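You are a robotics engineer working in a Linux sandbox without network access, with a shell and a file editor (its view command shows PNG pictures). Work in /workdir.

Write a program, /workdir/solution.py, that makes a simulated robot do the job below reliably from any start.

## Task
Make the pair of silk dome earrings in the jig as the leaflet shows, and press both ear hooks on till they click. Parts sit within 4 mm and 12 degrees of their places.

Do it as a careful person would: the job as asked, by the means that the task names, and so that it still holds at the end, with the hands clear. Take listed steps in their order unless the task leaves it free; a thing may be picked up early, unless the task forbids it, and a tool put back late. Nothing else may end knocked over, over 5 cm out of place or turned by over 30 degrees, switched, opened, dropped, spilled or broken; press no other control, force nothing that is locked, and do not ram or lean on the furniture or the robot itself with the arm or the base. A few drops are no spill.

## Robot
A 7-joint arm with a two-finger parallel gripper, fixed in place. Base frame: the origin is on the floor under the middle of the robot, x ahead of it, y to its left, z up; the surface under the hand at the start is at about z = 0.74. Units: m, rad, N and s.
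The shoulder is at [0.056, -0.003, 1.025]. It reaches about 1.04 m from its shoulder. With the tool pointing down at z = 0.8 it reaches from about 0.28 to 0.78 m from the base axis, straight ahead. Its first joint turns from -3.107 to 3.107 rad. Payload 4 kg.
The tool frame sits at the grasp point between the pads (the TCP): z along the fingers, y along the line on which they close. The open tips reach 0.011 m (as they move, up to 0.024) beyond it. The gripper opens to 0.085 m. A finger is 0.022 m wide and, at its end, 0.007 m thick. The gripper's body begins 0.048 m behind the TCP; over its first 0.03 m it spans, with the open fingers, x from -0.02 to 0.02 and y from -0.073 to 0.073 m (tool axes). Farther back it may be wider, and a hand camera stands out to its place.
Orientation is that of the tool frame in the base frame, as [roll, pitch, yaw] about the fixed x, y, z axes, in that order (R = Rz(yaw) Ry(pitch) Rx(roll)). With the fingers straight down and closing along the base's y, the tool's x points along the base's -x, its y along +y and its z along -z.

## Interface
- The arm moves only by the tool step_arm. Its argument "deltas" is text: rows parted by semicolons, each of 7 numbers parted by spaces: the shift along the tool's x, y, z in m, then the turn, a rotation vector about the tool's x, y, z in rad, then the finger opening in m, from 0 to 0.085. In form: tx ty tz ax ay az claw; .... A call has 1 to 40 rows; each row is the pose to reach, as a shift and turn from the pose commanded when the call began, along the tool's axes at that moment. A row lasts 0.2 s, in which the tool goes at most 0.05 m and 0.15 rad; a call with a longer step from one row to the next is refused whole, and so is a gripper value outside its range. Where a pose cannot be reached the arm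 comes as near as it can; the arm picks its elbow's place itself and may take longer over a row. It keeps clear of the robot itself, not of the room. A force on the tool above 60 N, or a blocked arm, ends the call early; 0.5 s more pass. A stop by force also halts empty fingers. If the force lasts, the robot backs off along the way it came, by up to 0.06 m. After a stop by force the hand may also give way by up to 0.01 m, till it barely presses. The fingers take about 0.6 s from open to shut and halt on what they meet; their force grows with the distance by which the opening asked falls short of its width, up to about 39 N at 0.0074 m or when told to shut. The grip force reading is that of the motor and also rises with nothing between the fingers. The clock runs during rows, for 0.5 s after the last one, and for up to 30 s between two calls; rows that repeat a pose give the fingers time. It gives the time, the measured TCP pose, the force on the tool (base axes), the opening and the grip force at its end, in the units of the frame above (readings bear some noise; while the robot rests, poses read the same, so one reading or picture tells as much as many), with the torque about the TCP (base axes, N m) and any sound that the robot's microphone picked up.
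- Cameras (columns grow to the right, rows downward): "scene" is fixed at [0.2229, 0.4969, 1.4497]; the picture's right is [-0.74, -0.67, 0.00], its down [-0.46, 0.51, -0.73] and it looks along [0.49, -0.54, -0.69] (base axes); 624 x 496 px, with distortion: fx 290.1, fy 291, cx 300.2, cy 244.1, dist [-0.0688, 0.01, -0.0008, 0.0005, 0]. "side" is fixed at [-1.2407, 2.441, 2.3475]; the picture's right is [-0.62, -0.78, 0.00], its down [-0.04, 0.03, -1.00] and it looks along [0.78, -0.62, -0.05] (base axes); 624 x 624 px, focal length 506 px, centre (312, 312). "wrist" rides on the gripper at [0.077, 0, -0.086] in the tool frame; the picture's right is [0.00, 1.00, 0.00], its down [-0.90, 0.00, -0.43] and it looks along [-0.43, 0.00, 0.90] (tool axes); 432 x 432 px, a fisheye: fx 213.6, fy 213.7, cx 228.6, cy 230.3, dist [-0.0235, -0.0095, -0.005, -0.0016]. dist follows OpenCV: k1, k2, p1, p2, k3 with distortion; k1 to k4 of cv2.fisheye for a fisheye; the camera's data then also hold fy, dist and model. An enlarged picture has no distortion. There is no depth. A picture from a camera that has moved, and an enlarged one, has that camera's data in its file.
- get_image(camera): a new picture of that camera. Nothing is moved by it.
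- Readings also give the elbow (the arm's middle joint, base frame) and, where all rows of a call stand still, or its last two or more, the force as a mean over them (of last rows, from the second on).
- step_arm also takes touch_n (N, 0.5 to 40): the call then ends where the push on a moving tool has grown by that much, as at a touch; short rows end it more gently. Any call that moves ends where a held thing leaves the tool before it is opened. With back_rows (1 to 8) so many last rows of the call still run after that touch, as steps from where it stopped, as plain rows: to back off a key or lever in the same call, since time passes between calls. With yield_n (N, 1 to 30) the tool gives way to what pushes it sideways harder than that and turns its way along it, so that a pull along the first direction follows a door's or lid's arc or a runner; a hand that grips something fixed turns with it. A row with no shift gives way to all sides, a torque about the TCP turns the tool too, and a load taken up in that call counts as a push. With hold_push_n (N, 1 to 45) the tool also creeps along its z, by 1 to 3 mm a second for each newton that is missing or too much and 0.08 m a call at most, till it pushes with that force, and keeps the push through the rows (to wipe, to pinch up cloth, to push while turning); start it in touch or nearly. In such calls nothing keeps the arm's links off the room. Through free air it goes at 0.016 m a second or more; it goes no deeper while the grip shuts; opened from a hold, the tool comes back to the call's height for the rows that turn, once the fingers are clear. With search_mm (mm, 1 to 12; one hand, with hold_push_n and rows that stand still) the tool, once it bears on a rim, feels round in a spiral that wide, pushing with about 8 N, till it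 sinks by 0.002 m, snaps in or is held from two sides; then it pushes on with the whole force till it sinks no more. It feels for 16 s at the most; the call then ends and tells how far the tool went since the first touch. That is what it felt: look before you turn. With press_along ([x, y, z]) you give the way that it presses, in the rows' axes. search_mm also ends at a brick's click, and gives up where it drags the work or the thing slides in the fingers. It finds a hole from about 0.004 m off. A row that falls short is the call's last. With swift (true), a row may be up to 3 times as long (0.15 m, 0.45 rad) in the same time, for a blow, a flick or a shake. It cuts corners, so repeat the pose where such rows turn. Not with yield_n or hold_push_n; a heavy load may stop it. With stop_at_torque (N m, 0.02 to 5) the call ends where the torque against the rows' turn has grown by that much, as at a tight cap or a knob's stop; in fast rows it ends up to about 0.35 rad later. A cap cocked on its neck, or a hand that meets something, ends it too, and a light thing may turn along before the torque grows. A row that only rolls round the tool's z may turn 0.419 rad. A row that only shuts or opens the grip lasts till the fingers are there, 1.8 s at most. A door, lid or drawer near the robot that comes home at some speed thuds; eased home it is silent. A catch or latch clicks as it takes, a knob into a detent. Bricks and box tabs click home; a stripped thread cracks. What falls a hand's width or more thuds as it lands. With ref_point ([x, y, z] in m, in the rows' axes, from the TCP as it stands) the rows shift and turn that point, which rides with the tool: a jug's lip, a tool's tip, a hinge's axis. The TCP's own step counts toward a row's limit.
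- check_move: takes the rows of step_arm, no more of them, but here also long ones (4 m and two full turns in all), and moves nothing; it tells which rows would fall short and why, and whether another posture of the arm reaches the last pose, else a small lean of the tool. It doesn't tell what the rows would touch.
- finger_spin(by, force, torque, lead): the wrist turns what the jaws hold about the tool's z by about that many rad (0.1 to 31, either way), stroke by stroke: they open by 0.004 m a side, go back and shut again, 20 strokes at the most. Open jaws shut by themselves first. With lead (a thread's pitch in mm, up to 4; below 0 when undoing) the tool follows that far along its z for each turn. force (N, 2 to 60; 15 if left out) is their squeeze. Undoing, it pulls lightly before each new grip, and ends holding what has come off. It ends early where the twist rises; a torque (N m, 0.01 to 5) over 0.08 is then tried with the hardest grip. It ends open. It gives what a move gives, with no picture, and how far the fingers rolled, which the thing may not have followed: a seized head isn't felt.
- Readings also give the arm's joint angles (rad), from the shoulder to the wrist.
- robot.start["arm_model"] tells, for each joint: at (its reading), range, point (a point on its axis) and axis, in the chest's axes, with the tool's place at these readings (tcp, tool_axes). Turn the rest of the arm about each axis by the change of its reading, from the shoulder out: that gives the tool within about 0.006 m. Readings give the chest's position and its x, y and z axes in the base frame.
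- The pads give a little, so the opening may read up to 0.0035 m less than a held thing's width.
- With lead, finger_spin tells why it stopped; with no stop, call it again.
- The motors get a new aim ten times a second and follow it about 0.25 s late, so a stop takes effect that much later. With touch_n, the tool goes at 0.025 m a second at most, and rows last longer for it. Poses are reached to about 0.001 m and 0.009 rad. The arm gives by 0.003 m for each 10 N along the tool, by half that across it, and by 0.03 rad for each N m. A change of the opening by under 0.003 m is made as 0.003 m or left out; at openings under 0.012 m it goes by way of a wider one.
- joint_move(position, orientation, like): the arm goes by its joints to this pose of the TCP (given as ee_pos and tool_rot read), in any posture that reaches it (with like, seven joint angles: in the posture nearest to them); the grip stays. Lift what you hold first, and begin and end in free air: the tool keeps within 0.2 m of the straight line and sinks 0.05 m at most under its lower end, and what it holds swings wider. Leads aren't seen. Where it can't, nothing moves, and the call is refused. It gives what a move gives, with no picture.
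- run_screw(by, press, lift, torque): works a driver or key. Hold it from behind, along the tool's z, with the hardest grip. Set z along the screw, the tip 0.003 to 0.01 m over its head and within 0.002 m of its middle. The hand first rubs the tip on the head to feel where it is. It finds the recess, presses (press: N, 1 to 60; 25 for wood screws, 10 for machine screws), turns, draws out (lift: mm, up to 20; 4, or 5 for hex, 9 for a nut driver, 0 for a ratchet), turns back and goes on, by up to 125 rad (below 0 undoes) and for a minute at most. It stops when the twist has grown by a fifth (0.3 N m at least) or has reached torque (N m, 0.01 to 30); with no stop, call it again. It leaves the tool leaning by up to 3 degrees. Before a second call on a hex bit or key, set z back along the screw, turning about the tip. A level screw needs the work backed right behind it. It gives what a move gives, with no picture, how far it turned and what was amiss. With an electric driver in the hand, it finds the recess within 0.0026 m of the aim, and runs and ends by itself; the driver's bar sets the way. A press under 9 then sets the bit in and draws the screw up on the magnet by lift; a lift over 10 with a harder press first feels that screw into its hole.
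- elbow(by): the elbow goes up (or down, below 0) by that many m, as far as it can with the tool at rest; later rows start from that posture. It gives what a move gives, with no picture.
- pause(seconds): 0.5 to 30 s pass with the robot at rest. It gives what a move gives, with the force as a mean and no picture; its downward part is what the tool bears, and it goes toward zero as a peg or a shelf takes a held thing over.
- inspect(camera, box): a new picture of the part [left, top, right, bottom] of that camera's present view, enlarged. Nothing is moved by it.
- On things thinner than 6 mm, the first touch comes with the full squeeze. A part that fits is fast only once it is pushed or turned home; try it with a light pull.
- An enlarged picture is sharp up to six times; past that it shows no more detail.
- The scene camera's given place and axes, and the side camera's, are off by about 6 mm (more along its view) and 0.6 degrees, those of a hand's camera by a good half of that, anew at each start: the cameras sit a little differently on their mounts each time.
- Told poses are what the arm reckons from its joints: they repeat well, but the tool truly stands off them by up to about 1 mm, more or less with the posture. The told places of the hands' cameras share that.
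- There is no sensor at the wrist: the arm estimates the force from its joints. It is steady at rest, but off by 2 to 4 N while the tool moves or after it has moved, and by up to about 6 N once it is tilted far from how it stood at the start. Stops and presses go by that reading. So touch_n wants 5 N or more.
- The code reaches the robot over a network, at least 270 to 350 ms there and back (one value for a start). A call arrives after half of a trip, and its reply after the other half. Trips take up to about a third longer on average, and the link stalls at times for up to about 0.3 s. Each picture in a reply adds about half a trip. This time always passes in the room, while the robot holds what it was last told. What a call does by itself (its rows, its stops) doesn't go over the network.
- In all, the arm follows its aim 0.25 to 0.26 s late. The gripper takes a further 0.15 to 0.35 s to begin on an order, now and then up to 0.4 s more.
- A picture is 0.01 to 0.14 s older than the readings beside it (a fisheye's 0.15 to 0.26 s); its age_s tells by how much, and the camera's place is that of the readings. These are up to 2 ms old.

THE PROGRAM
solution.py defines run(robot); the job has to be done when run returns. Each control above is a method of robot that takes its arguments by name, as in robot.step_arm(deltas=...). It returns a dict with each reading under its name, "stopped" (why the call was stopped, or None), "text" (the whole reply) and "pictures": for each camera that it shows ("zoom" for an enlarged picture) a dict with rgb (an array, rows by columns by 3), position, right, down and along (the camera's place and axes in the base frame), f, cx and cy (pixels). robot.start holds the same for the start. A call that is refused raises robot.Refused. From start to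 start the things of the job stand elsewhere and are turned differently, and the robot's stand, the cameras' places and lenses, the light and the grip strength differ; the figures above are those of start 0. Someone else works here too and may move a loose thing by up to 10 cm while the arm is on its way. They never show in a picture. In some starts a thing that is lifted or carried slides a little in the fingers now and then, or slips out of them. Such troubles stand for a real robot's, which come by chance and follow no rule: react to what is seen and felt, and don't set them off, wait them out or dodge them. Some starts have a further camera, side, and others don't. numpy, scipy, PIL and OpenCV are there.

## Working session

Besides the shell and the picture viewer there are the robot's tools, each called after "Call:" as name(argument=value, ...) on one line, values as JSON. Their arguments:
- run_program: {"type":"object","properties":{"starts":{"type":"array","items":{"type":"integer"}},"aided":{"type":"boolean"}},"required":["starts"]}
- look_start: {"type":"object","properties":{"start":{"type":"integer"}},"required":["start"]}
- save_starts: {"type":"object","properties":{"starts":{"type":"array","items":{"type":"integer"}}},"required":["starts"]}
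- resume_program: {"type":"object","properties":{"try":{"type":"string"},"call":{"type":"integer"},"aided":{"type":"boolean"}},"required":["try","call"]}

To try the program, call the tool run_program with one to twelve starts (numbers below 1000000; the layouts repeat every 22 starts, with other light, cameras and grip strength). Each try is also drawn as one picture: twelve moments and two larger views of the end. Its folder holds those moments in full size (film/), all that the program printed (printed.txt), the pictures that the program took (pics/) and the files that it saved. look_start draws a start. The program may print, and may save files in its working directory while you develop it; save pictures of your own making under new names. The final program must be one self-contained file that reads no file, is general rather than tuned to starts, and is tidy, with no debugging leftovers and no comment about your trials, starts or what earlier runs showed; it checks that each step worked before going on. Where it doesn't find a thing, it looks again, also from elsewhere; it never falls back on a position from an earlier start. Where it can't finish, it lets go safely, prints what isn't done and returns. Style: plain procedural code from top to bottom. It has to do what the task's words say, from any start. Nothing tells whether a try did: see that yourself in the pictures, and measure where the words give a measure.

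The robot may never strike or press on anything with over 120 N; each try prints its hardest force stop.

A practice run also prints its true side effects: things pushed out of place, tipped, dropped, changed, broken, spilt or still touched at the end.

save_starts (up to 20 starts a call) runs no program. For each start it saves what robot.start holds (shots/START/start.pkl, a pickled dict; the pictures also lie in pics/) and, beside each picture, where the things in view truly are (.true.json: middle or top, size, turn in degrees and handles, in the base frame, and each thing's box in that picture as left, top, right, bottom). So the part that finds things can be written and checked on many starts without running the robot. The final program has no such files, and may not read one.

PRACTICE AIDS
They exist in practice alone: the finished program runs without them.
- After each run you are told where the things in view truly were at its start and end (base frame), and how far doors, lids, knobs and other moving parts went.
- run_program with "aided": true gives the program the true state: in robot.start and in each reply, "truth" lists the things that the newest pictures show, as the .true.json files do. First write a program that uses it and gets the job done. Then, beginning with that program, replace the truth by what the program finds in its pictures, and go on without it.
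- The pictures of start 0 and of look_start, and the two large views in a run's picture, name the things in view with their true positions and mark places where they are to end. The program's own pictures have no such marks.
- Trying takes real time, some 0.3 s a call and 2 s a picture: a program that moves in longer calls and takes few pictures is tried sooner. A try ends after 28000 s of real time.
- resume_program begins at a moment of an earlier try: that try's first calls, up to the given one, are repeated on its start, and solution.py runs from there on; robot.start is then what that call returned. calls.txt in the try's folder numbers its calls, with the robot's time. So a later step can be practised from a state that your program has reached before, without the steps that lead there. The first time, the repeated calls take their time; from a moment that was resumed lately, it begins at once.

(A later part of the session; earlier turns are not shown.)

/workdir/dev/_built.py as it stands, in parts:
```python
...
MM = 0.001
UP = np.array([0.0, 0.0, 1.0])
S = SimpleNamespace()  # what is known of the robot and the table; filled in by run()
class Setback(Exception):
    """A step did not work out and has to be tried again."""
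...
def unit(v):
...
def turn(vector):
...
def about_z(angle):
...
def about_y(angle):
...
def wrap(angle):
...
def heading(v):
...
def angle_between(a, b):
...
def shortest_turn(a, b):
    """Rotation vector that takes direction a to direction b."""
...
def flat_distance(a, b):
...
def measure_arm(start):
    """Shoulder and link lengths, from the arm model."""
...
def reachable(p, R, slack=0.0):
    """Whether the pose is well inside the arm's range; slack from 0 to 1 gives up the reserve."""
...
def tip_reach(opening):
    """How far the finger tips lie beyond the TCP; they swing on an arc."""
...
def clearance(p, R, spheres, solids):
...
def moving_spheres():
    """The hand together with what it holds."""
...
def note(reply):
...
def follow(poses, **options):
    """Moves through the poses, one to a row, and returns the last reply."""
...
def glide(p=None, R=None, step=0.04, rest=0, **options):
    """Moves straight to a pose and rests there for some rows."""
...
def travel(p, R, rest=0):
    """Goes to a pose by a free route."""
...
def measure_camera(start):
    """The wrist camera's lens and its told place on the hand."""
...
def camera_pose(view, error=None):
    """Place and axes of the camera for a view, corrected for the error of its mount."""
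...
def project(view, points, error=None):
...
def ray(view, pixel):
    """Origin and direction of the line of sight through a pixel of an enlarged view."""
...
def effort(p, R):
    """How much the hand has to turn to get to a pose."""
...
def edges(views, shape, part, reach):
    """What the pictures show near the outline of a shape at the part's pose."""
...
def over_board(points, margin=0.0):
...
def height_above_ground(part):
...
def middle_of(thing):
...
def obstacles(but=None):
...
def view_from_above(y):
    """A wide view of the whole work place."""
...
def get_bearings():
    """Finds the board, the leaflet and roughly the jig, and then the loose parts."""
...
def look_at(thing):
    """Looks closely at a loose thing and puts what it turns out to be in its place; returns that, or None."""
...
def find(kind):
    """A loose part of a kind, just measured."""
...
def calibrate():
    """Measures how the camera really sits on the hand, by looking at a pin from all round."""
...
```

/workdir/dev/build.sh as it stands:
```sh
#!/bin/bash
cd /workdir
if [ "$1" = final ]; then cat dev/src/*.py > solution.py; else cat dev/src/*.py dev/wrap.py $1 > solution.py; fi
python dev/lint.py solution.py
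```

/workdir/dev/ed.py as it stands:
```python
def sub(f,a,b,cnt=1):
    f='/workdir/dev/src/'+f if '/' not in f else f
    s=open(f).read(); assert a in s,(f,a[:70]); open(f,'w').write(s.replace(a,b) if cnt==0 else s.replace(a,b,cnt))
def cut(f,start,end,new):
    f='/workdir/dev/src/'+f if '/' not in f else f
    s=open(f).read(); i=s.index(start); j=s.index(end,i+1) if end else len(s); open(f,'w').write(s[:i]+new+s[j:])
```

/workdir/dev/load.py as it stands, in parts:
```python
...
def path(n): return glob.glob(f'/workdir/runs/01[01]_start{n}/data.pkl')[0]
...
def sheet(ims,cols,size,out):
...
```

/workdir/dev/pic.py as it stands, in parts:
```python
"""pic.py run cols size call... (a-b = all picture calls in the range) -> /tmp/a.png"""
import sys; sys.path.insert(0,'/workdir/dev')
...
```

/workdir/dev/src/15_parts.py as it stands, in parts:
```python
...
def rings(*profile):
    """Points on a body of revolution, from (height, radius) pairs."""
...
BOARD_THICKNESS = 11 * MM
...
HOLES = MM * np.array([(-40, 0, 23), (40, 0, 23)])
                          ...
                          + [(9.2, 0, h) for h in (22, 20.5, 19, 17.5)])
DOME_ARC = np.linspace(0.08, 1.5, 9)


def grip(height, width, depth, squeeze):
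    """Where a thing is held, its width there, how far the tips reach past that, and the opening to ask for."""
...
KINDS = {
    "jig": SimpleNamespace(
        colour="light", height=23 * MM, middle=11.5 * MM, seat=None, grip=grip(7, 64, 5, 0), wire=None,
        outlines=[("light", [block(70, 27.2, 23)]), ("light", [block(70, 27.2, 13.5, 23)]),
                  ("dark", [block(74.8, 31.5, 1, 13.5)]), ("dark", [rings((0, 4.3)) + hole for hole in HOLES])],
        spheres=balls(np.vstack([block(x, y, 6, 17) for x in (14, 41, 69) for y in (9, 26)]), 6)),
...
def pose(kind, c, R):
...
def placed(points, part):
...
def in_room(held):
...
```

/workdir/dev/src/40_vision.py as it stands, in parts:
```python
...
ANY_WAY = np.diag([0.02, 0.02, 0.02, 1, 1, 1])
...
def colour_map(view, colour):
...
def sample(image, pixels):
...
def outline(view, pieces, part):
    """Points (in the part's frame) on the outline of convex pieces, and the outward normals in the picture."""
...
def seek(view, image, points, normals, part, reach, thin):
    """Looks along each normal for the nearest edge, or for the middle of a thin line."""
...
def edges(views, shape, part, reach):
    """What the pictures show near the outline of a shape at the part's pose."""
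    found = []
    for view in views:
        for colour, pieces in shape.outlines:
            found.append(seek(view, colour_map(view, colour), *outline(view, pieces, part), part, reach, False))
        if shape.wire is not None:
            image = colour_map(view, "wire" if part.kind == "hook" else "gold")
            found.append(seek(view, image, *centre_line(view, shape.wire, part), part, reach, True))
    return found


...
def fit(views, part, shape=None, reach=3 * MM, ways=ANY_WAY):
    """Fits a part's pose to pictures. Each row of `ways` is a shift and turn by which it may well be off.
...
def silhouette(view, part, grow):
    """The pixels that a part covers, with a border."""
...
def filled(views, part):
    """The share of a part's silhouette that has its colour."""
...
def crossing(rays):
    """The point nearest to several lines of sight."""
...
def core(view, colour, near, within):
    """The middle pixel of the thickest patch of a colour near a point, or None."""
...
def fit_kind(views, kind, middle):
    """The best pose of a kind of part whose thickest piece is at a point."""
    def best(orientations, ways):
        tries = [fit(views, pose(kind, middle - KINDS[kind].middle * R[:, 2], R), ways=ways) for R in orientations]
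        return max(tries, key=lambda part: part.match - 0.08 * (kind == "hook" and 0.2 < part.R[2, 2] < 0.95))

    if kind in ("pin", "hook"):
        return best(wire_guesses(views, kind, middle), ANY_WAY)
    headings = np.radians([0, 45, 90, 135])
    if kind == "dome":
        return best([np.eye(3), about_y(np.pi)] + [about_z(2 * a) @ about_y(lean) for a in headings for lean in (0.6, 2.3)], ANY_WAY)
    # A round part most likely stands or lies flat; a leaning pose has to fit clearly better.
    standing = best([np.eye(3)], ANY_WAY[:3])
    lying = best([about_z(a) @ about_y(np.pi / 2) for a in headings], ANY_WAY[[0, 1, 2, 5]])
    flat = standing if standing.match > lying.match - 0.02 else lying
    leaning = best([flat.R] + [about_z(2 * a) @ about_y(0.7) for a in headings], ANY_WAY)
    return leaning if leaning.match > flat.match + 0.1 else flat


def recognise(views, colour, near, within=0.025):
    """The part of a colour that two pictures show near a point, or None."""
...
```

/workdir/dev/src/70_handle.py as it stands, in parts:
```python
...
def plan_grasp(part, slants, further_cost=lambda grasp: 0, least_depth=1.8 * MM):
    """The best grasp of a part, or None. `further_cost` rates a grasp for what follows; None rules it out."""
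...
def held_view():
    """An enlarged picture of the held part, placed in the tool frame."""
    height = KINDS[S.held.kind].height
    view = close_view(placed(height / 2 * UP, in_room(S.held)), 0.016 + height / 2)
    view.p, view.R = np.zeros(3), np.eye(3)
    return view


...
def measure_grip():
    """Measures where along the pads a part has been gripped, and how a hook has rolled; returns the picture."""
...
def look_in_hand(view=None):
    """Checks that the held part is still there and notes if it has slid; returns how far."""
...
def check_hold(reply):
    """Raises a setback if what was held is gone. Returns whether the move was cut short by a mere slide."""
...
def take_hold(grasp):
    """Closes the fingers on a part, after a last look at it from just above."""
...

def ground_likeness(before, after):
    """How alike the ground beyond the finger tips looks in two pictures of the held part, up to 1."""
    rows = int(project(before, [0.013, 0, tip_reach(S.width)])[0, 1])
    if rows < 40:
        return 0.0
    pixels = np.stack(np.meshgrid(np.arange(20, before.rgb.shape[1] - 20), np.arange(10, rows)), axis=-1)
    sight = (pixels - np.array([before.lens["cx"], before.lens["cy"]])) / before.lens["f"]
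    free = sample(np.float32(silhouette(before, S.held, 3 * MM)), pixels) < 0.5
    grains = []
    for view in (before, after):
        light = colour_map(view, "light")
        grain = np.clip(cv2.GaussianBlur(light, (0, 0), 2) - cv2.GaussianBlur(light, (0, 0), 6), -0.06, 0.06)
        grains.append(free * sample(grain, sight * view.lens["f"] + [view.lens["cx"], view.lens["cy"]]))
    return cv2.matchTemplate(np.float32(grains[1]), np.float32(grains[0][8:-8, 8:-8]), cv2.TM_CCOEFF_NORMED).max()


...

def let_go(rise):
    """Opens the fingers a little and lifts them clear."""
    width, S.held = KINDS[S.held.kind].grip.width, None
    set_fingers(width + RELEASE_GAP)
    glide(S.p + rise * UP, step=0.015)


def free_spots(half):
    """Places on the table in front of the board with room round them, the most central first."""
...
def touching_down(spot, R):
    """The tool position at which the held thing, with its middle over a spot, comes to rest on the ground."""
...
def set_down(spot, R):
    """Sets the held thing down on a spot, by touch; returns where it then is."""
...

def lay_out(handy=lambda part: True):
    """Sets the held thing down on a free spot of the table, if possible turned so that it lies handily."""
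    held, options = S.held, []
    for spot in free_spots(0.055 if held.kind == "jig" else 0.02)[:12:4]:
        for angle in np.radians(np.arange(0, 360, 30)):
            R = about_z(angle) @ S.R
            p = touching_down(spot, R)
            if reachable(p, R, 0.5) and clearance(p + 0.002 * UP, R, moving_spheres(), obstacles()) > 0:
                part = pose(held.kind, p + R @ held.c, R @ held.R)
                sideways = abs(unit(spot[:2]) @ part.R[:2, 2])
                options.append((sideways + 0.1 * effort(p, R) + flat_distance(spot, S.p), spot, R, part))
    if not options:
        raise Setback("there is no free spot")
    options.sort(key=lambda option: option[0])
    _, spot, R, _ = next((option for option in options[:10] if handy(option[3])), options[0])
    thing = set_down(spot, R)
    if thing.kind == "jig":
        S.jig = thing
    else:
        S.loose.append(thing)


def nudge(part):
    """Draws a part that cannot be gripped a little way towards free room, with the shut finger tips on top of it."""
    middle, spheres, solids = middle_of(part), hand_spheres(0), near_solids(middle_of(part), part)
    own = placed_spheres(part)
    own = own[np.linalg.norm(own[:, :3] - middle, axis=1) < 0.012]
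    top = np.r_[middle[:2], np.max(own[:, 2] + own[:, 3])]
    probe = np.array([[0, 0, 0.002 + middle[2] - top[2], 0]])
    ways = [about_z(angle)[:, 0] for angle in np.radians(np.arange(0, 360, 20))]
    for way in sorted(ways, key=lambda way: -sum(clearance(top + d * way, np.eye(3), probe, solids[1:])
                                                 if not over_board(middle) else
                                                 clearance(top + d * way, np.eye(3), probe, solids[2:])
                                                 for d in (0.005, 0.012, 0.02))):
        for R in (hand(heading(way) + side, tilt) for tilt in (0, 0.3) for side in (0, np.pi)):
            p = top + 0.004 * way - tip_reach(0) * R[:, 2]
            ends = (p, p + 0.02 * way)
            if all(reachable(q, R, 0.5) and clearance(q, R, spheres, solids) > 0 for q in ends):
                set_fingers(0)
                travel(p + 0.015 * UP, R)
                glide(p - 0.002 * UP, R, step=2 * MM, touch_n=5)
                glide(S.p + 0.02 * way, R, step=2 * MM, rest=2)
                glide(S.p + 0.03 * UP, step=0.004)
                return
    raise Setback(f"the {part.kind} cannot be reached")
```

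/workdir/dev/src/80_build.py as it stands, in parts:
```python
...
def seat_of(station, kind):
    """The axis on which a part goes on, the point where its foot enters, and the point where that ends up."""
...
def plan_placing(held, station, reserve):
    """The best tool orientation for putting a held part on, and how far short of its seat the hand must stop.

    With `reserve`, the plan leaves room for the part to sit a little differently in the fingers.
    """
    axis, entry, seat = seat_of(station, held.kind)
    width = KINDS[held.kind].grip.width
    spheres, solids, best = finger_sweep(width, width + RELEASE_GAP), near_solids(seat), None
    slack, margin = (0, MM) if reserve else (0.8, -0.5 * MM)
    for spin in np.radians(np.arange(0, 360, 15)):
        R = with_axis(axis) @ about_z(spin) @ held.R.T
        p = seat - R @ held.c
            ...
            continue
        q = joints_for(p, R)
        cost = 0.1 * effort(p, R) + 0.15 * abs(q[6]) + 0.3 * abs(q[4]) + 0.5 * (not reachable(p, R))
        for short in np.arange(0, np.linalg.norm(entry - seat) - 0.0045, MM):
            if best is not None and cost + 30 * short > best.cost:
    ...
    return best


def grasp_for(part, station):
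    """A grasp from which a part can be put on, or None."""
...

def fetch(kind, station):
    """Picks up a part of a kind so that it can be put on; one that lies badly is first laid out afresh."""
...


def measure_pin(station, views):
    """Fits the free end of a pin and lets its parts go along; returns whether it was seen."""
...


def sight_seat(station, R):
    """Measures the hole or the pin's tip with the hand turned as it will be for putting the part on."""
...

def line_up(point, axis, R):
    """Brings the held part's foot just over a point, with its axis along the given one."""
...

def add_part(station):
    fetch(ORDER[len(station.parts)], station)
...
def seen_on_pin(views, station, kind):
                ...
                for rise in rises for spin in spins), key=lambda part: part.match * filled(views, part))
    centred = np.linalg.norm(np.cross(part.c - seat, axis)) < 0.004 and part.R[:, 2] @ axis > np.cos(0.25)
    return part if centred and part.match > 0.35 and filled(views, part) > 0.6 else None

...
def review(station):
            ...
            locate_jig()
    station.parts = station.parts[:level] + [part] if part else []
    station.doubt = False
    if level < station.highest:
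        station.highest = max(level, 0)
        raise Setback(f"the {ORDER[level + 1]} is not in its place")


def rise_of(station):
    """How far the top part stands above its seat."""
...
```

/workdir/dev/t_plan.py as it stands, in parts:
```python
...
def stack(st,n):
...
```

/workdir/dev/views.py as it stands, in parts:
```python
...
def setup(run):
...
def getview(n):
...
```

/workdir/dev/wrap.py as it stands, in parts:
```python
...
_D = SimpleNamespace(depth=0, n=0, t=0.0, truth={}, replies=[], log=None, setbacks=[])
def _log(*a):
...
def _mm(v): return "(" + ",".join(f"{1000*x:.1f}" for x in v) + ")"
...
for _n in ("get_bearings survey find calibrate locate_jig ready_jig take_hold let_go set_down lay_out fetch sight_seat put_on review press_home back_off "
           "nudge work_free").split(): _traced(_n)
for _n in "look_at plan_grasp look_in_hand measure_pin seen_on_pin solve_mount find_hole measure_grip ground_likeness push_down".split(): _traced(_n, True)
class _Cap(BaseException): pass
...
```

```bash
cd /workdir; python - <<'E'
import sys; sys.path.insert(0,'dev')
from ed import *
# dome rim seen from below
sub('15_parts.py','DOME_ARC = np.linspace(0.08, 1.5, 9)\n','''DOME_ARC = np.linspace(0.08, 1.5, 9)
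DOME_RIM = rings((0, 17))  # shows only from below
DOME_CAP = 18.5 * MM  # the height at which a pin meets the hole in the dome's top
''')
sub('40_vision.py','''        for colour, pieces in shape.outlines:
            found''','''        for colour, pieces in shape.outlines:
            if part.kind == "dome" and (camera_pose(view)[0] - part.c) @ part.R[:, 2] < 0:
                pieces = [np.vstack(pieces + [DOME_RIM])]
            found''')
# stuck test
sub('70_handle.py','''    view.p, view.R = np.zeros(3), np.eye(3)
    return view
''','''    return SimpleNamespace(**{**vars(view), "p": np.zeros(3), "R": np.eye(3), "in_room": view})
''')
cut('70_handle.py','def ground_likeness','def let_go','''def board_follows(before, after):
    """Whether the board has come along with the hand between two pictures of the held part."""
    rows = int(project(before, [0.013, 0, tip_reach(S.width)])[0, 1])
    if rows < 40:
        return False
    pixels = np.stack(np.meshgrid(np.arange(20, before.rgb.shape[1] - 20), np.arange(10, rows)), axis=-1)
    eye, axes = camera_pose(before.in_room)
    sight = np.insert(pixels - np.array([before.lens["cx"], before.lens["cy"]]), 2, before.lens["f"], axis=2) @ axes.T
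    points = (eye + sight * (S.table_z + BOARD_THICKNESS - eye[2]) / sight[..., 2:]).reshape(-1, 3)
    free = sample(np.float32(silhouette(before, S.held, 3 * MM)), pixels) < 0.5

    def grain(view, where):
        light = colour_map(view, "light")
        fine = np.clip(cv2.GaussianBlur(light, (0, 0), 2) - cv2.GaussianBlur(light, (0, 0), 6), -0.06, 0.06)
        return np.float32(free * sample(fine, where.reshape(pixels.shape)))

    stayed, came = (cv2.matchTemplate(grain(after, where), grain(before, pixels)[6:-6, 6:-6], cv2.TM_CCOEFF_NORMED).max()
                    for where in (project(after.in_room, points), project(after, (points - before.in_room.p) @ before.in_room.R)))
    _log("likeness", round(stayed, 2), round(came, 2))
    return came > max(stayed + 0.15, 0.4)


def lever(start, side):
    """Rocks the hand over the outer edge of one finger tip, which bears on the board meanwhile."""
    p, R = start
    edge = p + R @ [0, side * (S.width / 2 + 0.007), tip_reach(S.width)]
    drop = (edge[2] - S.table_z - BOARD_THICKNESS + MM) * UP
    rolls = [turn(-side * angle * unit(R[:, 0] * [1, 1, 0])) for angle in np.arange(0, 0.42, 0.03)]
    poses = [(edge - drop * min(k / 4, 1) + roll @ (p - edge), roll @ R) for k, roll in enumerate(rolls)]
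    glide(p, R, step=3 * MM)
    check_hold(follow(poses + poses[-1:] * 2))
    check_hold(glide(S.p + 0.004 * UP, step=2 * MM))
    check_hold(glide(p + 0.009 * UP, R, step=2 * MM, rest=3))


def pick_up(grasp):
    """Grips a thing and lifts it; a part that is jammed on one of the board's pegs is levered off."""
    take_hold(grasp)
    if grasp.part.kind == "jig":
        S.jig = None
    else:
        resting, start = measure_grip(), (S.p, S.R)
        check_hold(glide(S.p + 0.006 * UP, step=3 * MM, rest=3))
        for side in (1, -1, 1, -1, None):
            lifted = held_view()
            look_in_hand(lifted)
            if not over_board(middle_of(grasp.part)) or not board_follows(resting, lifted):
                break
            if side is None:
                glide(*start, step=3 * MM)
                let_go(0.04)
                raise Setback(f"the {grasp.part.kind} is jammed on the board")
            lever(start, side)
    check_hold(glide(S.p + 0.025 * UP, step=0.01))


''')
cut('70_handle.py','def lay_out','def nudge','''def lay_out(handy=lambda part: True):
    """Sets the held thing down on a free spot of the table, if possible so that it lies handily.

    A dome is set down as upright as the hand allows, so that it drops onto its rim.
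    """
    held, spheres, solids, options = S.held, moving_spheres(), obstacles(), []
    tips = np.radians(np.arange(-120, 121, 5)) if held.kind == "dome" else [0]
    orientations = [about_z(angle) @ S.R @ about_y(tip) for angle in np.radians(np.arange(0, 360, 30)) for tip in tips]
    for spot in free_spots(0.055 if held.kind == "jig" else 0.02)[:12:4]:
        for R in (R for R in orientations if R[2, 2] < -0.35):
            p = touching_down(spot, R)
            if reachable(p, R, 0.5) and clearance(p + 0.002 * UP, R, spheres, solids) > 0:
                part = pose(held.kind, p + R @ held.c, R @ held.R)
                sideways = abs(unit(spot[:2]) @ part.R[:2, 2])
                unease = 4 * angle_between(part.R[:, 2], UP) + 100 * height_above_ground(part)
                options.append((sideways + unease + 0.1 * effort(p, R) + flat_distance(spot, S.p), spot, R, part))
    if not options:
        raise Setback("there is no free spot")
    options.sort(key=lambda option: option[0])
    _, spot, R, _ = next((option for option in options[:10] if handy(option[3])), options[0])
    thing = set_down(spot, R)
    if thing.kind == "jig":
        S.jig = thing
    else:
        S.loose.append(thing)


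''')
cut('80_build.py','def fetch','def measure_pin','''def righting_cost(grasp):
    """How badly a grasp serves for turning a dome upright; the hand can lean farthest with its camera on top."""
    slant = np.arctan2(grasp.held.R[0, 2], -grasp.held.R[2, 2])
    return 5 * abs(slant - 0.2) if grasp.part.kind == "dome" else 0


def fetch(kind, station):
    """Picks up a part of a kind so that it can be put on; one that lies badly is first laid out afresh."""
    for _ in range(5):
        part = find(kind)
        grasp = grasp_for(part, station)
        if grasp is not None:
            pick_up(grasp)
            return
        slants = range(-165, 181, 15)
        grasp = plan_grasp(part, slants, righting_cost) or plan_grasp(part, slants, righting_cost, -1.5 * MM)
        if grasp is None:
            nudge(part)
        else:
            pick_up(grasp)
            lay_out(lambda laid: kind == "dome" or grasp_for(laid, station))
    raise Setback(f"the {kind} cannot be gripped the right way")


''')
cut('80_build.py','def line_up','def add_part','''def mouth_of(part):
    """The point of a part that meets the pin's tip first, or of a pin that meets the jig's hole."""
    return placed(DOME_CAP * UP, part) if part.kind == "dome" else part.c


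def line_up(point, axis, R):
    """Brings the held part's mouth just over a point, with its axis along the given one."""
    for _ in range(3):
        R = turn(shortest_turn(R @ S.held.R[:, 2], axis)) @ R
        travel(point + 0.013 * axis - R @ S.held.c, R, rest=2)
        if look_in_hand() < MM:
            break
    for height in (0.008, 0.0055, 0.0035, 0.0025):
        check_hold(glide(S.p + point + height * axis - mouth_of(in_room(S.held)), step=3 * MM, rest=1))
        if height < 0.008 and np.linalg.norm(np.cross(mouth_of(in_room(S.held)) - point, axis)) < 0.5 * MM:
            break


def put_on(station):
    """Threads the held part on its pin, or stands a pin in its hole, and lets go."""
    kind = S.held.kind
    for offset in MM * np.array([(0, 0), (0, 0), (-1.2, 0), (1.2, 0), (0, 1.2), (0, -1.2)]):
        plan = plan_placing(S.held, station, reserve=False)
        if plan is None:
            raise Setback(f"the {kind} is not held so that it can be put on")
        if not sight_seat(station, plan.R):
            raise Setback(f"the place for the {kind} is not to be seen")
        axis, entry, seat = seat_of(station, kind)
        aside = offset[0] * unit(np.cross(plan.R[:, 1], -axis)) + offset[1] * plan.R[:, 1]
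        line_up(entry + aside, axis, plan.R)
        goal = seat + aside + (plan.short or -0.5 * MM) * axis
        reply = glide(S.p + goal - in_room(S.held).c, step=2 * MM, rest=1, touch_n=12 if kind == "pin" else 7)
        check_hold(reply)
        if (entry - mouth_of(in_room(S.held))) @ axis > (0.012 if kind == "dome" else 0.004):
            let_go(placed(HOLES[station.hole], S.jig)[2] + 0.095 - (S.p + tip_reach(S.width) * S.R[:, 2])[2])
            return
        check_hold(glide(S.p + (0.015 + (entry - in_room(S.held).c) @ axis) * axis, step=0.006))
    raise Setback(f"the {kind} does not go on")


''')
sub('80_build.py','''        for short in np.arange(0, np.linalg.norm(entry - seat) - 0.0045, MM):''','''        for short in np.arange(0, np.linalg.norm(entry - seat) - (0.033 if held.kind == "dome" else 0.0045), MM):''')
sub('80_build.py','''    station.parts = station.parts[:level] + [part] if part else []
    station.doubt = False
    if level < station.highest:
''','''    station.parts = station.parts[:level] + [part] if part else []
    station.doubt = False
    if level == 1 and rise_of(station) > 0.028:  # the dome only perches on the pin's tip
        S.loose.append(station.parts.pop())
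    elif level < station.highest:
''')
sub('/workdir/dev/wrap.py','"nudge work_free"','"nudge lever"')
sub('/workdir/dev/wrap.py',' ground_likeness push_down',' push_down')
E
cat > /tmp/t2.py <<'E'
import sys,re; sys.path.insert(0,'/workdir/dev')
from views import *
import load
setup('013_start11')
for a,b,near in ((287,289,(.5,.05,.755)),(308,310,(.447,.246,.752)),(312,314,(.447,.246,.752))):
    vs=[getview(a),getview(b)]; p=recognise(vs,'teal',np.array(near)); print(p.kind,p.c,placed(0.01015*UP,p),np.degrees(angle_between(p.R[:,2],UP)),p.match,height_above_ground(p))
setup('013_start4'); vs=[getview(214),getview(216)]
S.jig=pose('jig',np.array([.3976,.0375,.7388]),about_z(np.pi/2)); st=SimpleNamespace(hole=0,parts=[pose('pin',np.array([.3975,-.0027,.7512]),np.eye(3))])
axis, entry, seat = seat_of(st,'dome'); shape = SimpleNamespace(**vars(KINDS['dome']))
for rise in np.arange(0,.051,.005):
    p=fit(vs,pose('dome',seat+rise*axis,np.eye(3)),shape,ways=np.diag([0.005, 0.005, 0.01, 0.1, 0.1, 0])); print(rise,p.c,np.degrees(angle_between(p.R[:,2],UP)),p.match,filled(vs,p))
E
python /tmp/t2.py; head -30 dev/load.py
```

```text
dome [0.501 0.05  0.762] [0.496 0.046 0.754] 141.73104510263076 0.6306285953969396 0.00021712613293120662
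dome [0.448 0.246 0.76 ] [0.446 0.251 0.751] 152.97854052314432 0.5407692468742921 0.00040048075024540306
dome [0.446 0.249 0.754] [0.449 0.244 0.763] 33.38454834327411 0.42728511568872074 0.006909313910061421
0.0 [ 0.398 -0.004  0.771] 5.443235131149438 0.07991017062239676 0.4028523011717038
0.005 [ 0.398 -0.004  0.771] 5.300078936105105 0.08078796945151731 0.40213908054097247
0.01 [ 0.401 -0.003  0.773] 3.3189300365827665 0.07713359837338009 0.387555652237312
0.015 [ 0.398 -0.003  0.774] 2.2687775306288676 0.04155544867731497 0.4685506941491925
0.02 [ 0.398 -0.003  0.784] 1.0333042629328895 0.04253543996825816 0.6369313565110661
0.025 [ 0.394 -0.002  0.797] 16.409199226752293 0.9583239480319045 0.8823926029808719
0.03 [ 0.394 -0.002  0.797] 16.409302792075714 0.9583279577292642 0.8823926029808719
0.035 [ 0.394 -0.002  0.797] 16.410077904406464 0.9583138748062382 0.8823926029808719
0.04 [ 0.394 -0.002  0.797] 16.409184758235483 0.9582520236176674 0.8823926029808719
0.045 [ 0.394 -0.002  0.797] 16.316021910706063 0.955210230417368 0.8820275108273443
0.05 [ 0.4   -0.002  0.815] 2.462487530570916 0.03135689032739273 0.42527134092605
import pickle, glob, sys, os
_src=''.join(open(f).read() for f in sorted(glob.glob('/workdir/dev/src/*.py')))
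exec(compile(_src,'/workdir/dev/_built.py','exec'),globals())
open('/workdir/dev/_built.py','w').write(_src)
from PIL import Image
S.clicks=0
def path(n): return glob.glob(f'/workdir/runs/01[01]_start{n}/data.pkl')[0]
def mkview(d): return SimpleNamespace(lens=d['lens'],rgb=d['lens']['rgb'].astype(np.float32),p=d['p'],R=d['R'],width=d['width'],maps={})
def load(n):
    D=pickle.load(open(path(n),'rb'))
    note(D['start']); measure_arm(D['start'])
    st=dict(D['start']); st['pictures']={'wrist':D['lens']}
    measure_camera(st); S.table_z=0.74; S.held=None; S.opening=0.085
    D['high']=mkview(D['high']); D['survey']=[mkview(v) for v in D['survey']]
    D['looks']=[(t,[mkview(v) for v in vs]) for t,vs in D['looks']]; D['cal']=[mkview(v) for v in D['cal']]
    return D
def sheet(ims,cols,size,out):
    rows=(len(ims)+cols-1)//cols
    W=np.zeros((rows*size,cols*size,3),np.uint8)
    for i,im in enumerate(ims):
        im=np.clip(im,0,255).astype(np.uint8)
        if im.ndim==2: im=np.dstack([im]*3)
        s=size/max(im.shape[:2]); im=cv2.resize(im,None,fx=s,fy=s,interpolation=cv2.INTER_AREA if s<1 else cv2.INTER_CUBIC)[:size,:size]
        W[i//cols*size:i//cols*size+im.shape[0],i%cols*size:i%cols*size+im.shape[1]]=im
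    Image.fromarray(W).save(out)
np.set_printoptions(precision=2,suppress=True,linewidth=170)
def setcast(D):
    S.cast=(0,0); b=np.array([t for t in D['truth'] if t['name']=='earring board'][0]['centre'])
    g=np.stack(np.meshgrid(np.linspace(-.1,.1,20),np.linspace(-.24,.24,40),[0]),-1).reshape(-1,3)+b
    r,gn=tints(sample(D['high'].rgb,project(D['high'],g)[None]))
```

```bash
cd /workdir; sed -n 30,60p dev/load.py; cat > /tmp/t2.py <<'E'
import sys,re; sys.path.insert(0,'/workdir/dev')
from views import *
setup('013_start11'); ims=[]
for a,b,near in ((287,289,(.5,.05,.755)),(308,310,(.447,.246,.752)),(312,314,(.447,.246,.752))):
    vs=[getview(a),getview(b)]; p=recognise(vs,'teal',np.array(near)); print(p.kind,1000*p.c,1000*placed(0.01015*UP,p),np.degrees(angle_between(p.R[:,2],UP)),np.degrees(heading(p.R[:,2])),p.match,height_above_ground(p))
    for v in vs:
        im=v.rgb.copy()
        for e in edges([v],KINDS['dome'],p,0.8*MM):
            for q in e.pixels: cv2.circle(im,tuple(int(x) for x in q),1,(0,255,0),-1)
        for q in project(v,placed(np.vstack([DOME_RIM,rings((20.3,1.6))]),p)): cv2.circle(im,tuple(int(x) for x in q),1,(255,0,0),-1)
        c=project(v,p.c)[0].astype(int); sl=np.s_[max(c[1]-130,0):c[1]+130,max(c[0]-130,0):c[0]+130]
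        ims+= [im[sl],255*colour_map(v,'teal')[sl]]
sheet(ims,4,380,'/tmp/a.png')
E
python /tmp/t2.py
```

```text
    r,gn=tints(sample(D['high'].rgb,project(D['high'],g)[None]))
    S.cast=(float(np.median(r)),float(np.median(gn)))
def draw(view,part,shape=None,crop=None,size=300):
    shape=shape or KINDS[part.kind]
    c=project(view,part.c+part.R[:,2]*shape.height*0.45)[0]; h=(crop or (0.1 if part.kind=='jig' else 0) or max(shape.height*0.62,0.024 if part.kind=='dome' else 0.013))*pixels_per_metre(view,part.c)
    s=size/(2*h); M=np.array([[s,0,size/2-s*c[0]],[0,s,size/2-s*c[1]]])
    im=cv2.warpAffine(view.rgb,M,(size,size),flags=cv2.INTER_CUBIC).clip(0,255).astype(np.uint8)
    pts=np.vstack([outline(view,pc,part)[0] for _,pc in shape.outlines])
    if shape.wire is not None: pts=np.vstack([pts,shape.wire])
    for u in project(view,placed(pts,part)):
        u=M@np.r_[u,1]; cv2.circle(im,(int(u[0]*16),int(u[1]*16)),18,(255,0,255),-1,cv2.LINE_AA,4)
    cv2.putText(im,f"{part.kind} {getattr(part,'match',0):.2f} {np.degrees(angle_between(part.R[:,2],UP)):.0f}",(3,14),0,0.5,(255,255,255),1,cv2.LINE_AA)
    return im
def colour_of(name): return 'teal' if 'dome' in name else 'blue' if 'bead' in name else 'gold'
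dome [500.991  50.423 762.46 ] [496.26   46.282 754.492] 141.73104510263076 -138.80338155225914 0.6306285953969396 0.00021712613293120662
dome [447.644 246.234 760.34 ] [445.91  250.507 751.298] 152.97854052314432 112.09584164741507 0.5407692468742921 0.00040048075024540306
dome [446.264 248.708 754.424] [448.767 243.715 762.9  ] 33.38454834327411 -63.378268629459605 0.42728511568872074 0.006909313910061421
```

View /tmp/a.png

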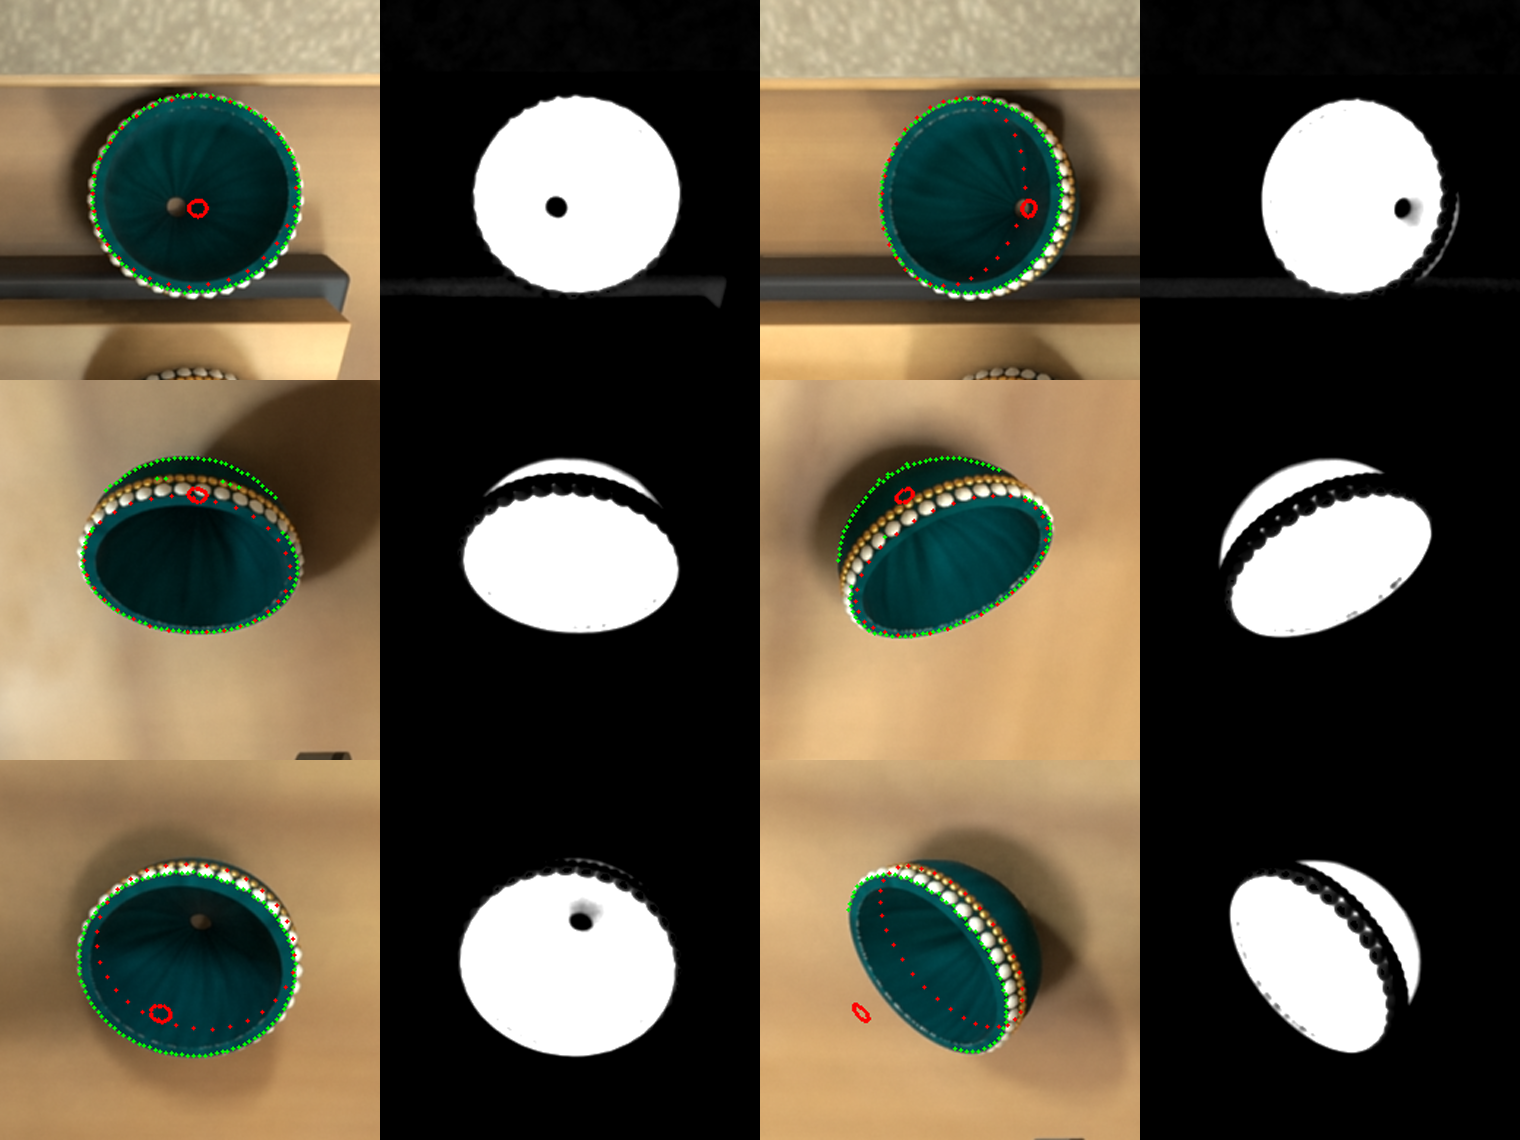

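```bash
cd /workdir; python - <<'E'
import sys; sys.path.insert(0,'dev')
from ed import *
sub('15_parts.py','DOME_RIM = rings((0, 17))  # shows only from below','DOME_RIM = rings((0, 17.6))  # shows only from below')
cut('40_vision.py','''        for colour, pieces in shape.outlines:
            if part.kind == "dome"''','''        if shape.wire is not None:
            image''','''        if part.kind == "dome" and (camera_pose(view)[0] - part.c) @ part.R[:, 2] < 0:
            found.append(seek(view, colour_map(view, "teal"), *outline(view, [DOME_RIM], part), part, reach, False))
            continue
        for colour, pieces in shape.outlines:
            found.append(seek(view, colour_map(view, colour), *outline(view, pieces, part), part, reach, False))
''')
sub('40_vision.py','''        return best([np.eye(3), about_y(np.pi)] + [about_z(2 * a) @ about_y(lean) for a in headings for lean in (0.6, 2.3)], ANY_WAY)
''','''        upright = best([np.eye(3)] + [about_z(2 * a) @ about_y(0.6) for a in headings], ANY_WAY)
        fallen = [fit(views, pose(kind, middle, about_z(2 * a) @ about_y(lean)), reach=5 * MM)
                  for a in headings for lean in (2.1, 2.6)]
        return max([upright] + fallen, key=lambda part: part.match - 0.1 * (part is not upright))
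''')
sub('80_build.py','''    centred = np.linalg.norm(np.cross(part.c - seat, axis)) < 0.004 and part.R[:, 2] @ axis > np.cos(0.25)
''','''    centred = np.linalg.norm(np.cross(mouth_of(part) - seat, axis)) < 0.005
    centred &= angle_between(part.R[:, 2], axis) < (0.6 if kind == "dome" else 0.25)
''')
E
python /tmp/t2.py; cat > /tmp/t3.py <<'E'
import sys,re; sys.path.insert(0,'/workdir/dev')
from views import *
for s in range(12):
    run=f'013_start{s}'; setup(run); out=[]
    for l in open(f'/workdir/runs/{run}/log.txt'):
        if 'look_at(' in l and '-> dome' in l:
            n=int(l[1:5]); c=np.array(eval(re.search(r'-> dome(\([^)]*\))',l).group(1)))/1000; tilt=float(re.search(r'Ttilt(\d+)',l).group(1))
            vs=[getview(n-2),getview(n)]; near=c+(0.009 if tilt<90 else -0.009)*UP
            mid=crossing([ray(v,core(v,'teal',near,.025)) for v in vs])
            f=max(fit(vs, pose('dome', mid, about_z(2 * a) @ about_y(lean)), reach=5 * MM).match for a in np.radians([0,45,90,135]) for lean in (2.1, 2.6))
            p=recognise(vs,'teal',near); out.append(f'{tilt:.0f}->{np.degrees(angle_between(p.R[:,2],UP)):.0f} m{p.match:.2f} f{f:.2f}')
    print(s,out)
E
python /tmp/t3.py
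```

```text
dome [499.242  48.193 759.819] [494.855  46.63  750.8  ] 152.6939815040541 -160.38806630047154 0.7429200858985912 -0.00020673594486170146
dome [447.883 246.173 759.763] [446.052 250.581 750.806] 151.94765070081522 112.55640758653922 0.8318193794253982 -0.0002303385348078604
dome [447.818 245.89  759.426] [446.297 250.438 750.48 ] 151.80647073669175 108.48964334983621 0.7621317280551432 -0.0006391796505304517
0 ['0->0 m0.95 f0.77', '0->0 m0.96 f0.76', '3->2 m0.93 f0.74', '0->0 m0.93 f0.77']
1 ['0->1 m0.89 f0.74', '0->0 m0.88 f0.74']
2 ['0->1 m0.96 f0.73', '0->1 m0.96 f0.72']
3 ['0->1 m0.97 f0.76', '0->0 m0.96 f0.75']
4 ['0->0 m0.90 f0.72']
5 ['0->0 m0.96 f0.73', '0->1 m0.96 f0.73']
6 ['0->0 m0.92 f0.75', '0->1 m0.96 f0.71']
7 ['0->0 m0.95 f0.75']
8 ['0->0 m0.93 f0.70', '0->0 m0.86 f0.72']
9 ['0->0 m0.88 f0.78', '0->0 m0.87 f0.73', '0->0 m0.87 f0.79', '0->0 m0.89 f0.75']
10 ['0->0 m0.91 f0.70', '0->0 m0.94 f0.69']
11 ['0->0 m0.94 f0.73', '0->0 m0.94 f0.72', '151->153 m0.74 f0.74', '151->152 m0.76 f0.76', '151->152 m0.81 f0.81', '151->152 m0.82 f0.82', '151->152 m0.79 f0.79', '151->152 m0.81 f0.81', '151->152 m0.77 f0.77', '151->152 m0.80 f0.80']
```

```bash
cd /workdir; cat > dev/x_lever.py <<'E'

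def _experiment(robot):
    vars(S).update(robot=robot, table_z=0.74, cast=np.zeros(2), opening=0.085, held=None, clicks=0, calibrated=False,
                   board=None, leaflet=None, jig=None, loose=[], stands=[], clutter=[], bumps=[], stations=[])
    note(robot.start); measure_arm(robot.start); measure_camera(robot.start)
    get_bearings(); calibrate()
    thing = min((t for t in S.loose if not t.kind and t.colour == "blue"), key=lambda t: t.c[1])
    part = look_at(thing)
    grasp = plan_grasp(part, [0, 15])
    global follow
    f0 = follow
    def follow(poses, **o):
        r = f0(poses, **o); _log("  follow", _mm(S.p), r["force"], r["moment"], f"w{1000*S.width:.1f}", r["stopped"]); return r
    try:
        pick_up(grasp)
        S.robot.get_image(camera="wrist"); S.robot.get_image(camera="scene")
        _log([(t["name"], t["centre"], t.get("tilt")) for t in _D.truth.values() if "board" in t["name"] or "bead" in t["name"]])
        lay_out()
    except Setback as e:
        print(e)
    view_from_above(0)
_run = _experiment
E
dev/build.sh dev/x_lever.py
```

```text
unused globals: []
dups set() lines 1961
```

Call:
run_program(starts=[4,26,48], aided=true)

```text
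start 4: the program ran to its end; ended at 111 s after 61 calls; force stops 0; side effects: none; picture: runs/014_start4/film.png
truly, at the start (base frame, m): earring jig middle [0.49, 0.043, 0.762], turned -121.0 degrees; pearl drop pin middle [0.5, 0.21, 0.783], turned -90.0 degrees; silk dome middle [0.664, 0.147, 0.761], turned -26.0 degrees; silk bead middle [0.66, -0.047, 0.758], turned 103.0 degrees; pearl drop pin middle [0.5, -0.06, 0.783], turned -90.0 degrees; silk dome middle [0.687, -0.126, 0.761], turned -43.0 degrees; silk bead middle [0.614, -0.125, 0.758], turned 114.0 degrees; ear hook middle [0.564, -0.067, 0.757], turned -140.0 degrees; earring board middle [0.585, 0.075, 0.749], turned -90.0 degrees; earring leaflet middle [0.87, 0.039, 0.873], turned -91.0 degrees
truly, at the end (base frame, m): earring jig middle [0.493, 0.039, 0.762], turned -115.0 degrees; pearl drop pin middle [0.504, 0.206, 0.783], turned -88.0 degrees; silk dome middle [0.632, 0.151, 0.761], turned -26.0 degrees; stone spacer middle [0.631, 0.25, 0.755], turned 177.0 degrees; silk bead middle [0.665, -0.044, 0.759], turned 88.0 degrees; silk dome middle [0.669, -0.122, 0.761], turned -32.0 degrees; stone spacer middle [0.651, 0.018, 0.755], turned -131.0 degrees; silk bead middle [0.631, -0.124, 0.76], turned 111.0 degrees; ear hook middle [0.566, -0.067, 0.758], turned -138.0 degrees; ear hook middle [0.595, 0.156, 0.758], turned -125.0 degrees; earring board middle [0.595, 0.075, 0.749], turned -87.0 degrees; earring leaflet middle [0.87, 0.039, 0.873], turned -91.0 degrees
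the bead slipped out
t=110 calls=61 cpu=8 [] 58:the bead slipped out

start 26: the program ran to its end; ended at 103 s after 54 calls; force stops 0; side effects: none; picture: runs/014_start26/film.png
truly, at the start (base frame, m): earring jig middle [0.49, 0.043, 0.762], turned -121.0 degrees; pearl drop pin middle [0.5, 0.21, 0.783], turned -90.0 degrees; silk dome middle [0.664, 0.147, 0.761], turned -26.0 degrees; pearl drop pin middle [0.5, -0.06, 0.783], turned -90.0 degrees; silk dome middle [0.687, -0.126, 0.761], turned -43.0 degrees; silk bead middle [0.614, -0.125, 0.758], turned 114.0 degrees; ear hook middle [0.564, -0.067, 0.757], turned -140.0 degrees; earring board middle [0.585, 0.075, 0.749], turned -90.0 degrees
truly, at the end (base frame, m): earring jig middle [0.49, 0.043, 0.762], turned -121.0 degrees; pearl drop pin middle [0.5, 0.21, 0.783], turned -90.0 degrees; silk dome middle [0.664, 0.147, 0.761], turned -26.0 degrees; stone spacer middle [0.659, 0.247, 0.755], turned 177.0 degrees; silk bead middle [0.66, -0.047, 0.758], turned 103.0 degrees; pearl drop pin middle [0.5, -0.06, 0.783], turned -90.0 degrees; silk dome middle [0.687, -0.126, 0.761], turned -43.0 degrees; stone spacer middle [0.657, 0.014, 0.755], turned -150.0 degrees; silk bead middle [0.606, -0.148, 0.758], turned -96.0 degrees; ear hook middle [0.564, -0.067, 0.757], turned -140.0 degrees; ear hook middle [0.612, 0.152, 0.757], turned -125.0 degrees; earring board middle [0.585, 0.075, 0.749], turned -90.0 degrees; earring leaflet middle [0.87, 0.039, 0.873], turned -91.0 degrees
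the fingers did not close on the bead
t=103 calls=54 cpu=8 [] 51:the fingers did not close on the bead

start 48: the program ran to its end; ended at 106 s after 58 calls; force stops 0; side effects: none; picture: runs/014_start48/film.png
truly, at the start (base frame, m): earring jig middle [0.49, 0.043, 0.762], turned -121.0 degrees; pearl drop pin middle [0.5, 0.21, 0.783], turned -90.0 degrees; silk dome middle [0.664, 0.147, 0.761], turned -26.0 degrees; silk bead middle [0.66, -0.047, 0.758], turned 103.0 degrees; pearl drop pin middle [0.5, -0.06, 0.783], turned -90.0 degrees; silk dome middle [0.687, -0.126, 0.761], turned -43.0 degrees; silk bead middle [0.614, -0.125, 0.758], turned 114.0 degrees; ear hook middle [0.564, -0.067, 0.757], turned -140.0 degrees; earring board middle [0.585, 0.075, 0.749], turned -90.0 degrees
truly, at the end (base frame, m): earring jig middle [0.489, 0.043, 0.762], turned -120.0 degrees; pearl drop pin middle [0.499, 0.21, 0.783], turned -90.0 degrees; silk dome middle [0.662, 0.147, 0.761], turned -26.0 degrees; stone spacer middle [0.658, 0.247, 0.755], turned 176.0 degrees; silk bead middle [0.658, -0.047, 0.758], turned 102.0 degrees; pearl drop pin middle [0.499, -0.06, 0.783], turned -90.0 degrees; silk dome middle [0.684, -0.126, 0.761], turned -43.0 degrees; stone spacer middle [0.655, 0.014, 0.755], turned -150.0 degrees; silk bead middle [0.612, -0.125, 0.758], turned 109.0 degrees; ear hook middle [0.562, -0.067, 0.757], turned -140.0 degrees; ear hook middle [0.611, 0.151, 0.757], turned -125.0 degrees; earring board middle [0.584, 0.075, 0.749], turned -90.0 degrees; earring leaflet middle [0.87, 0.039, 0.873], turned -91.0 degrees
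the bead slipped out
t=105 calls=58 cpu=8 []
```

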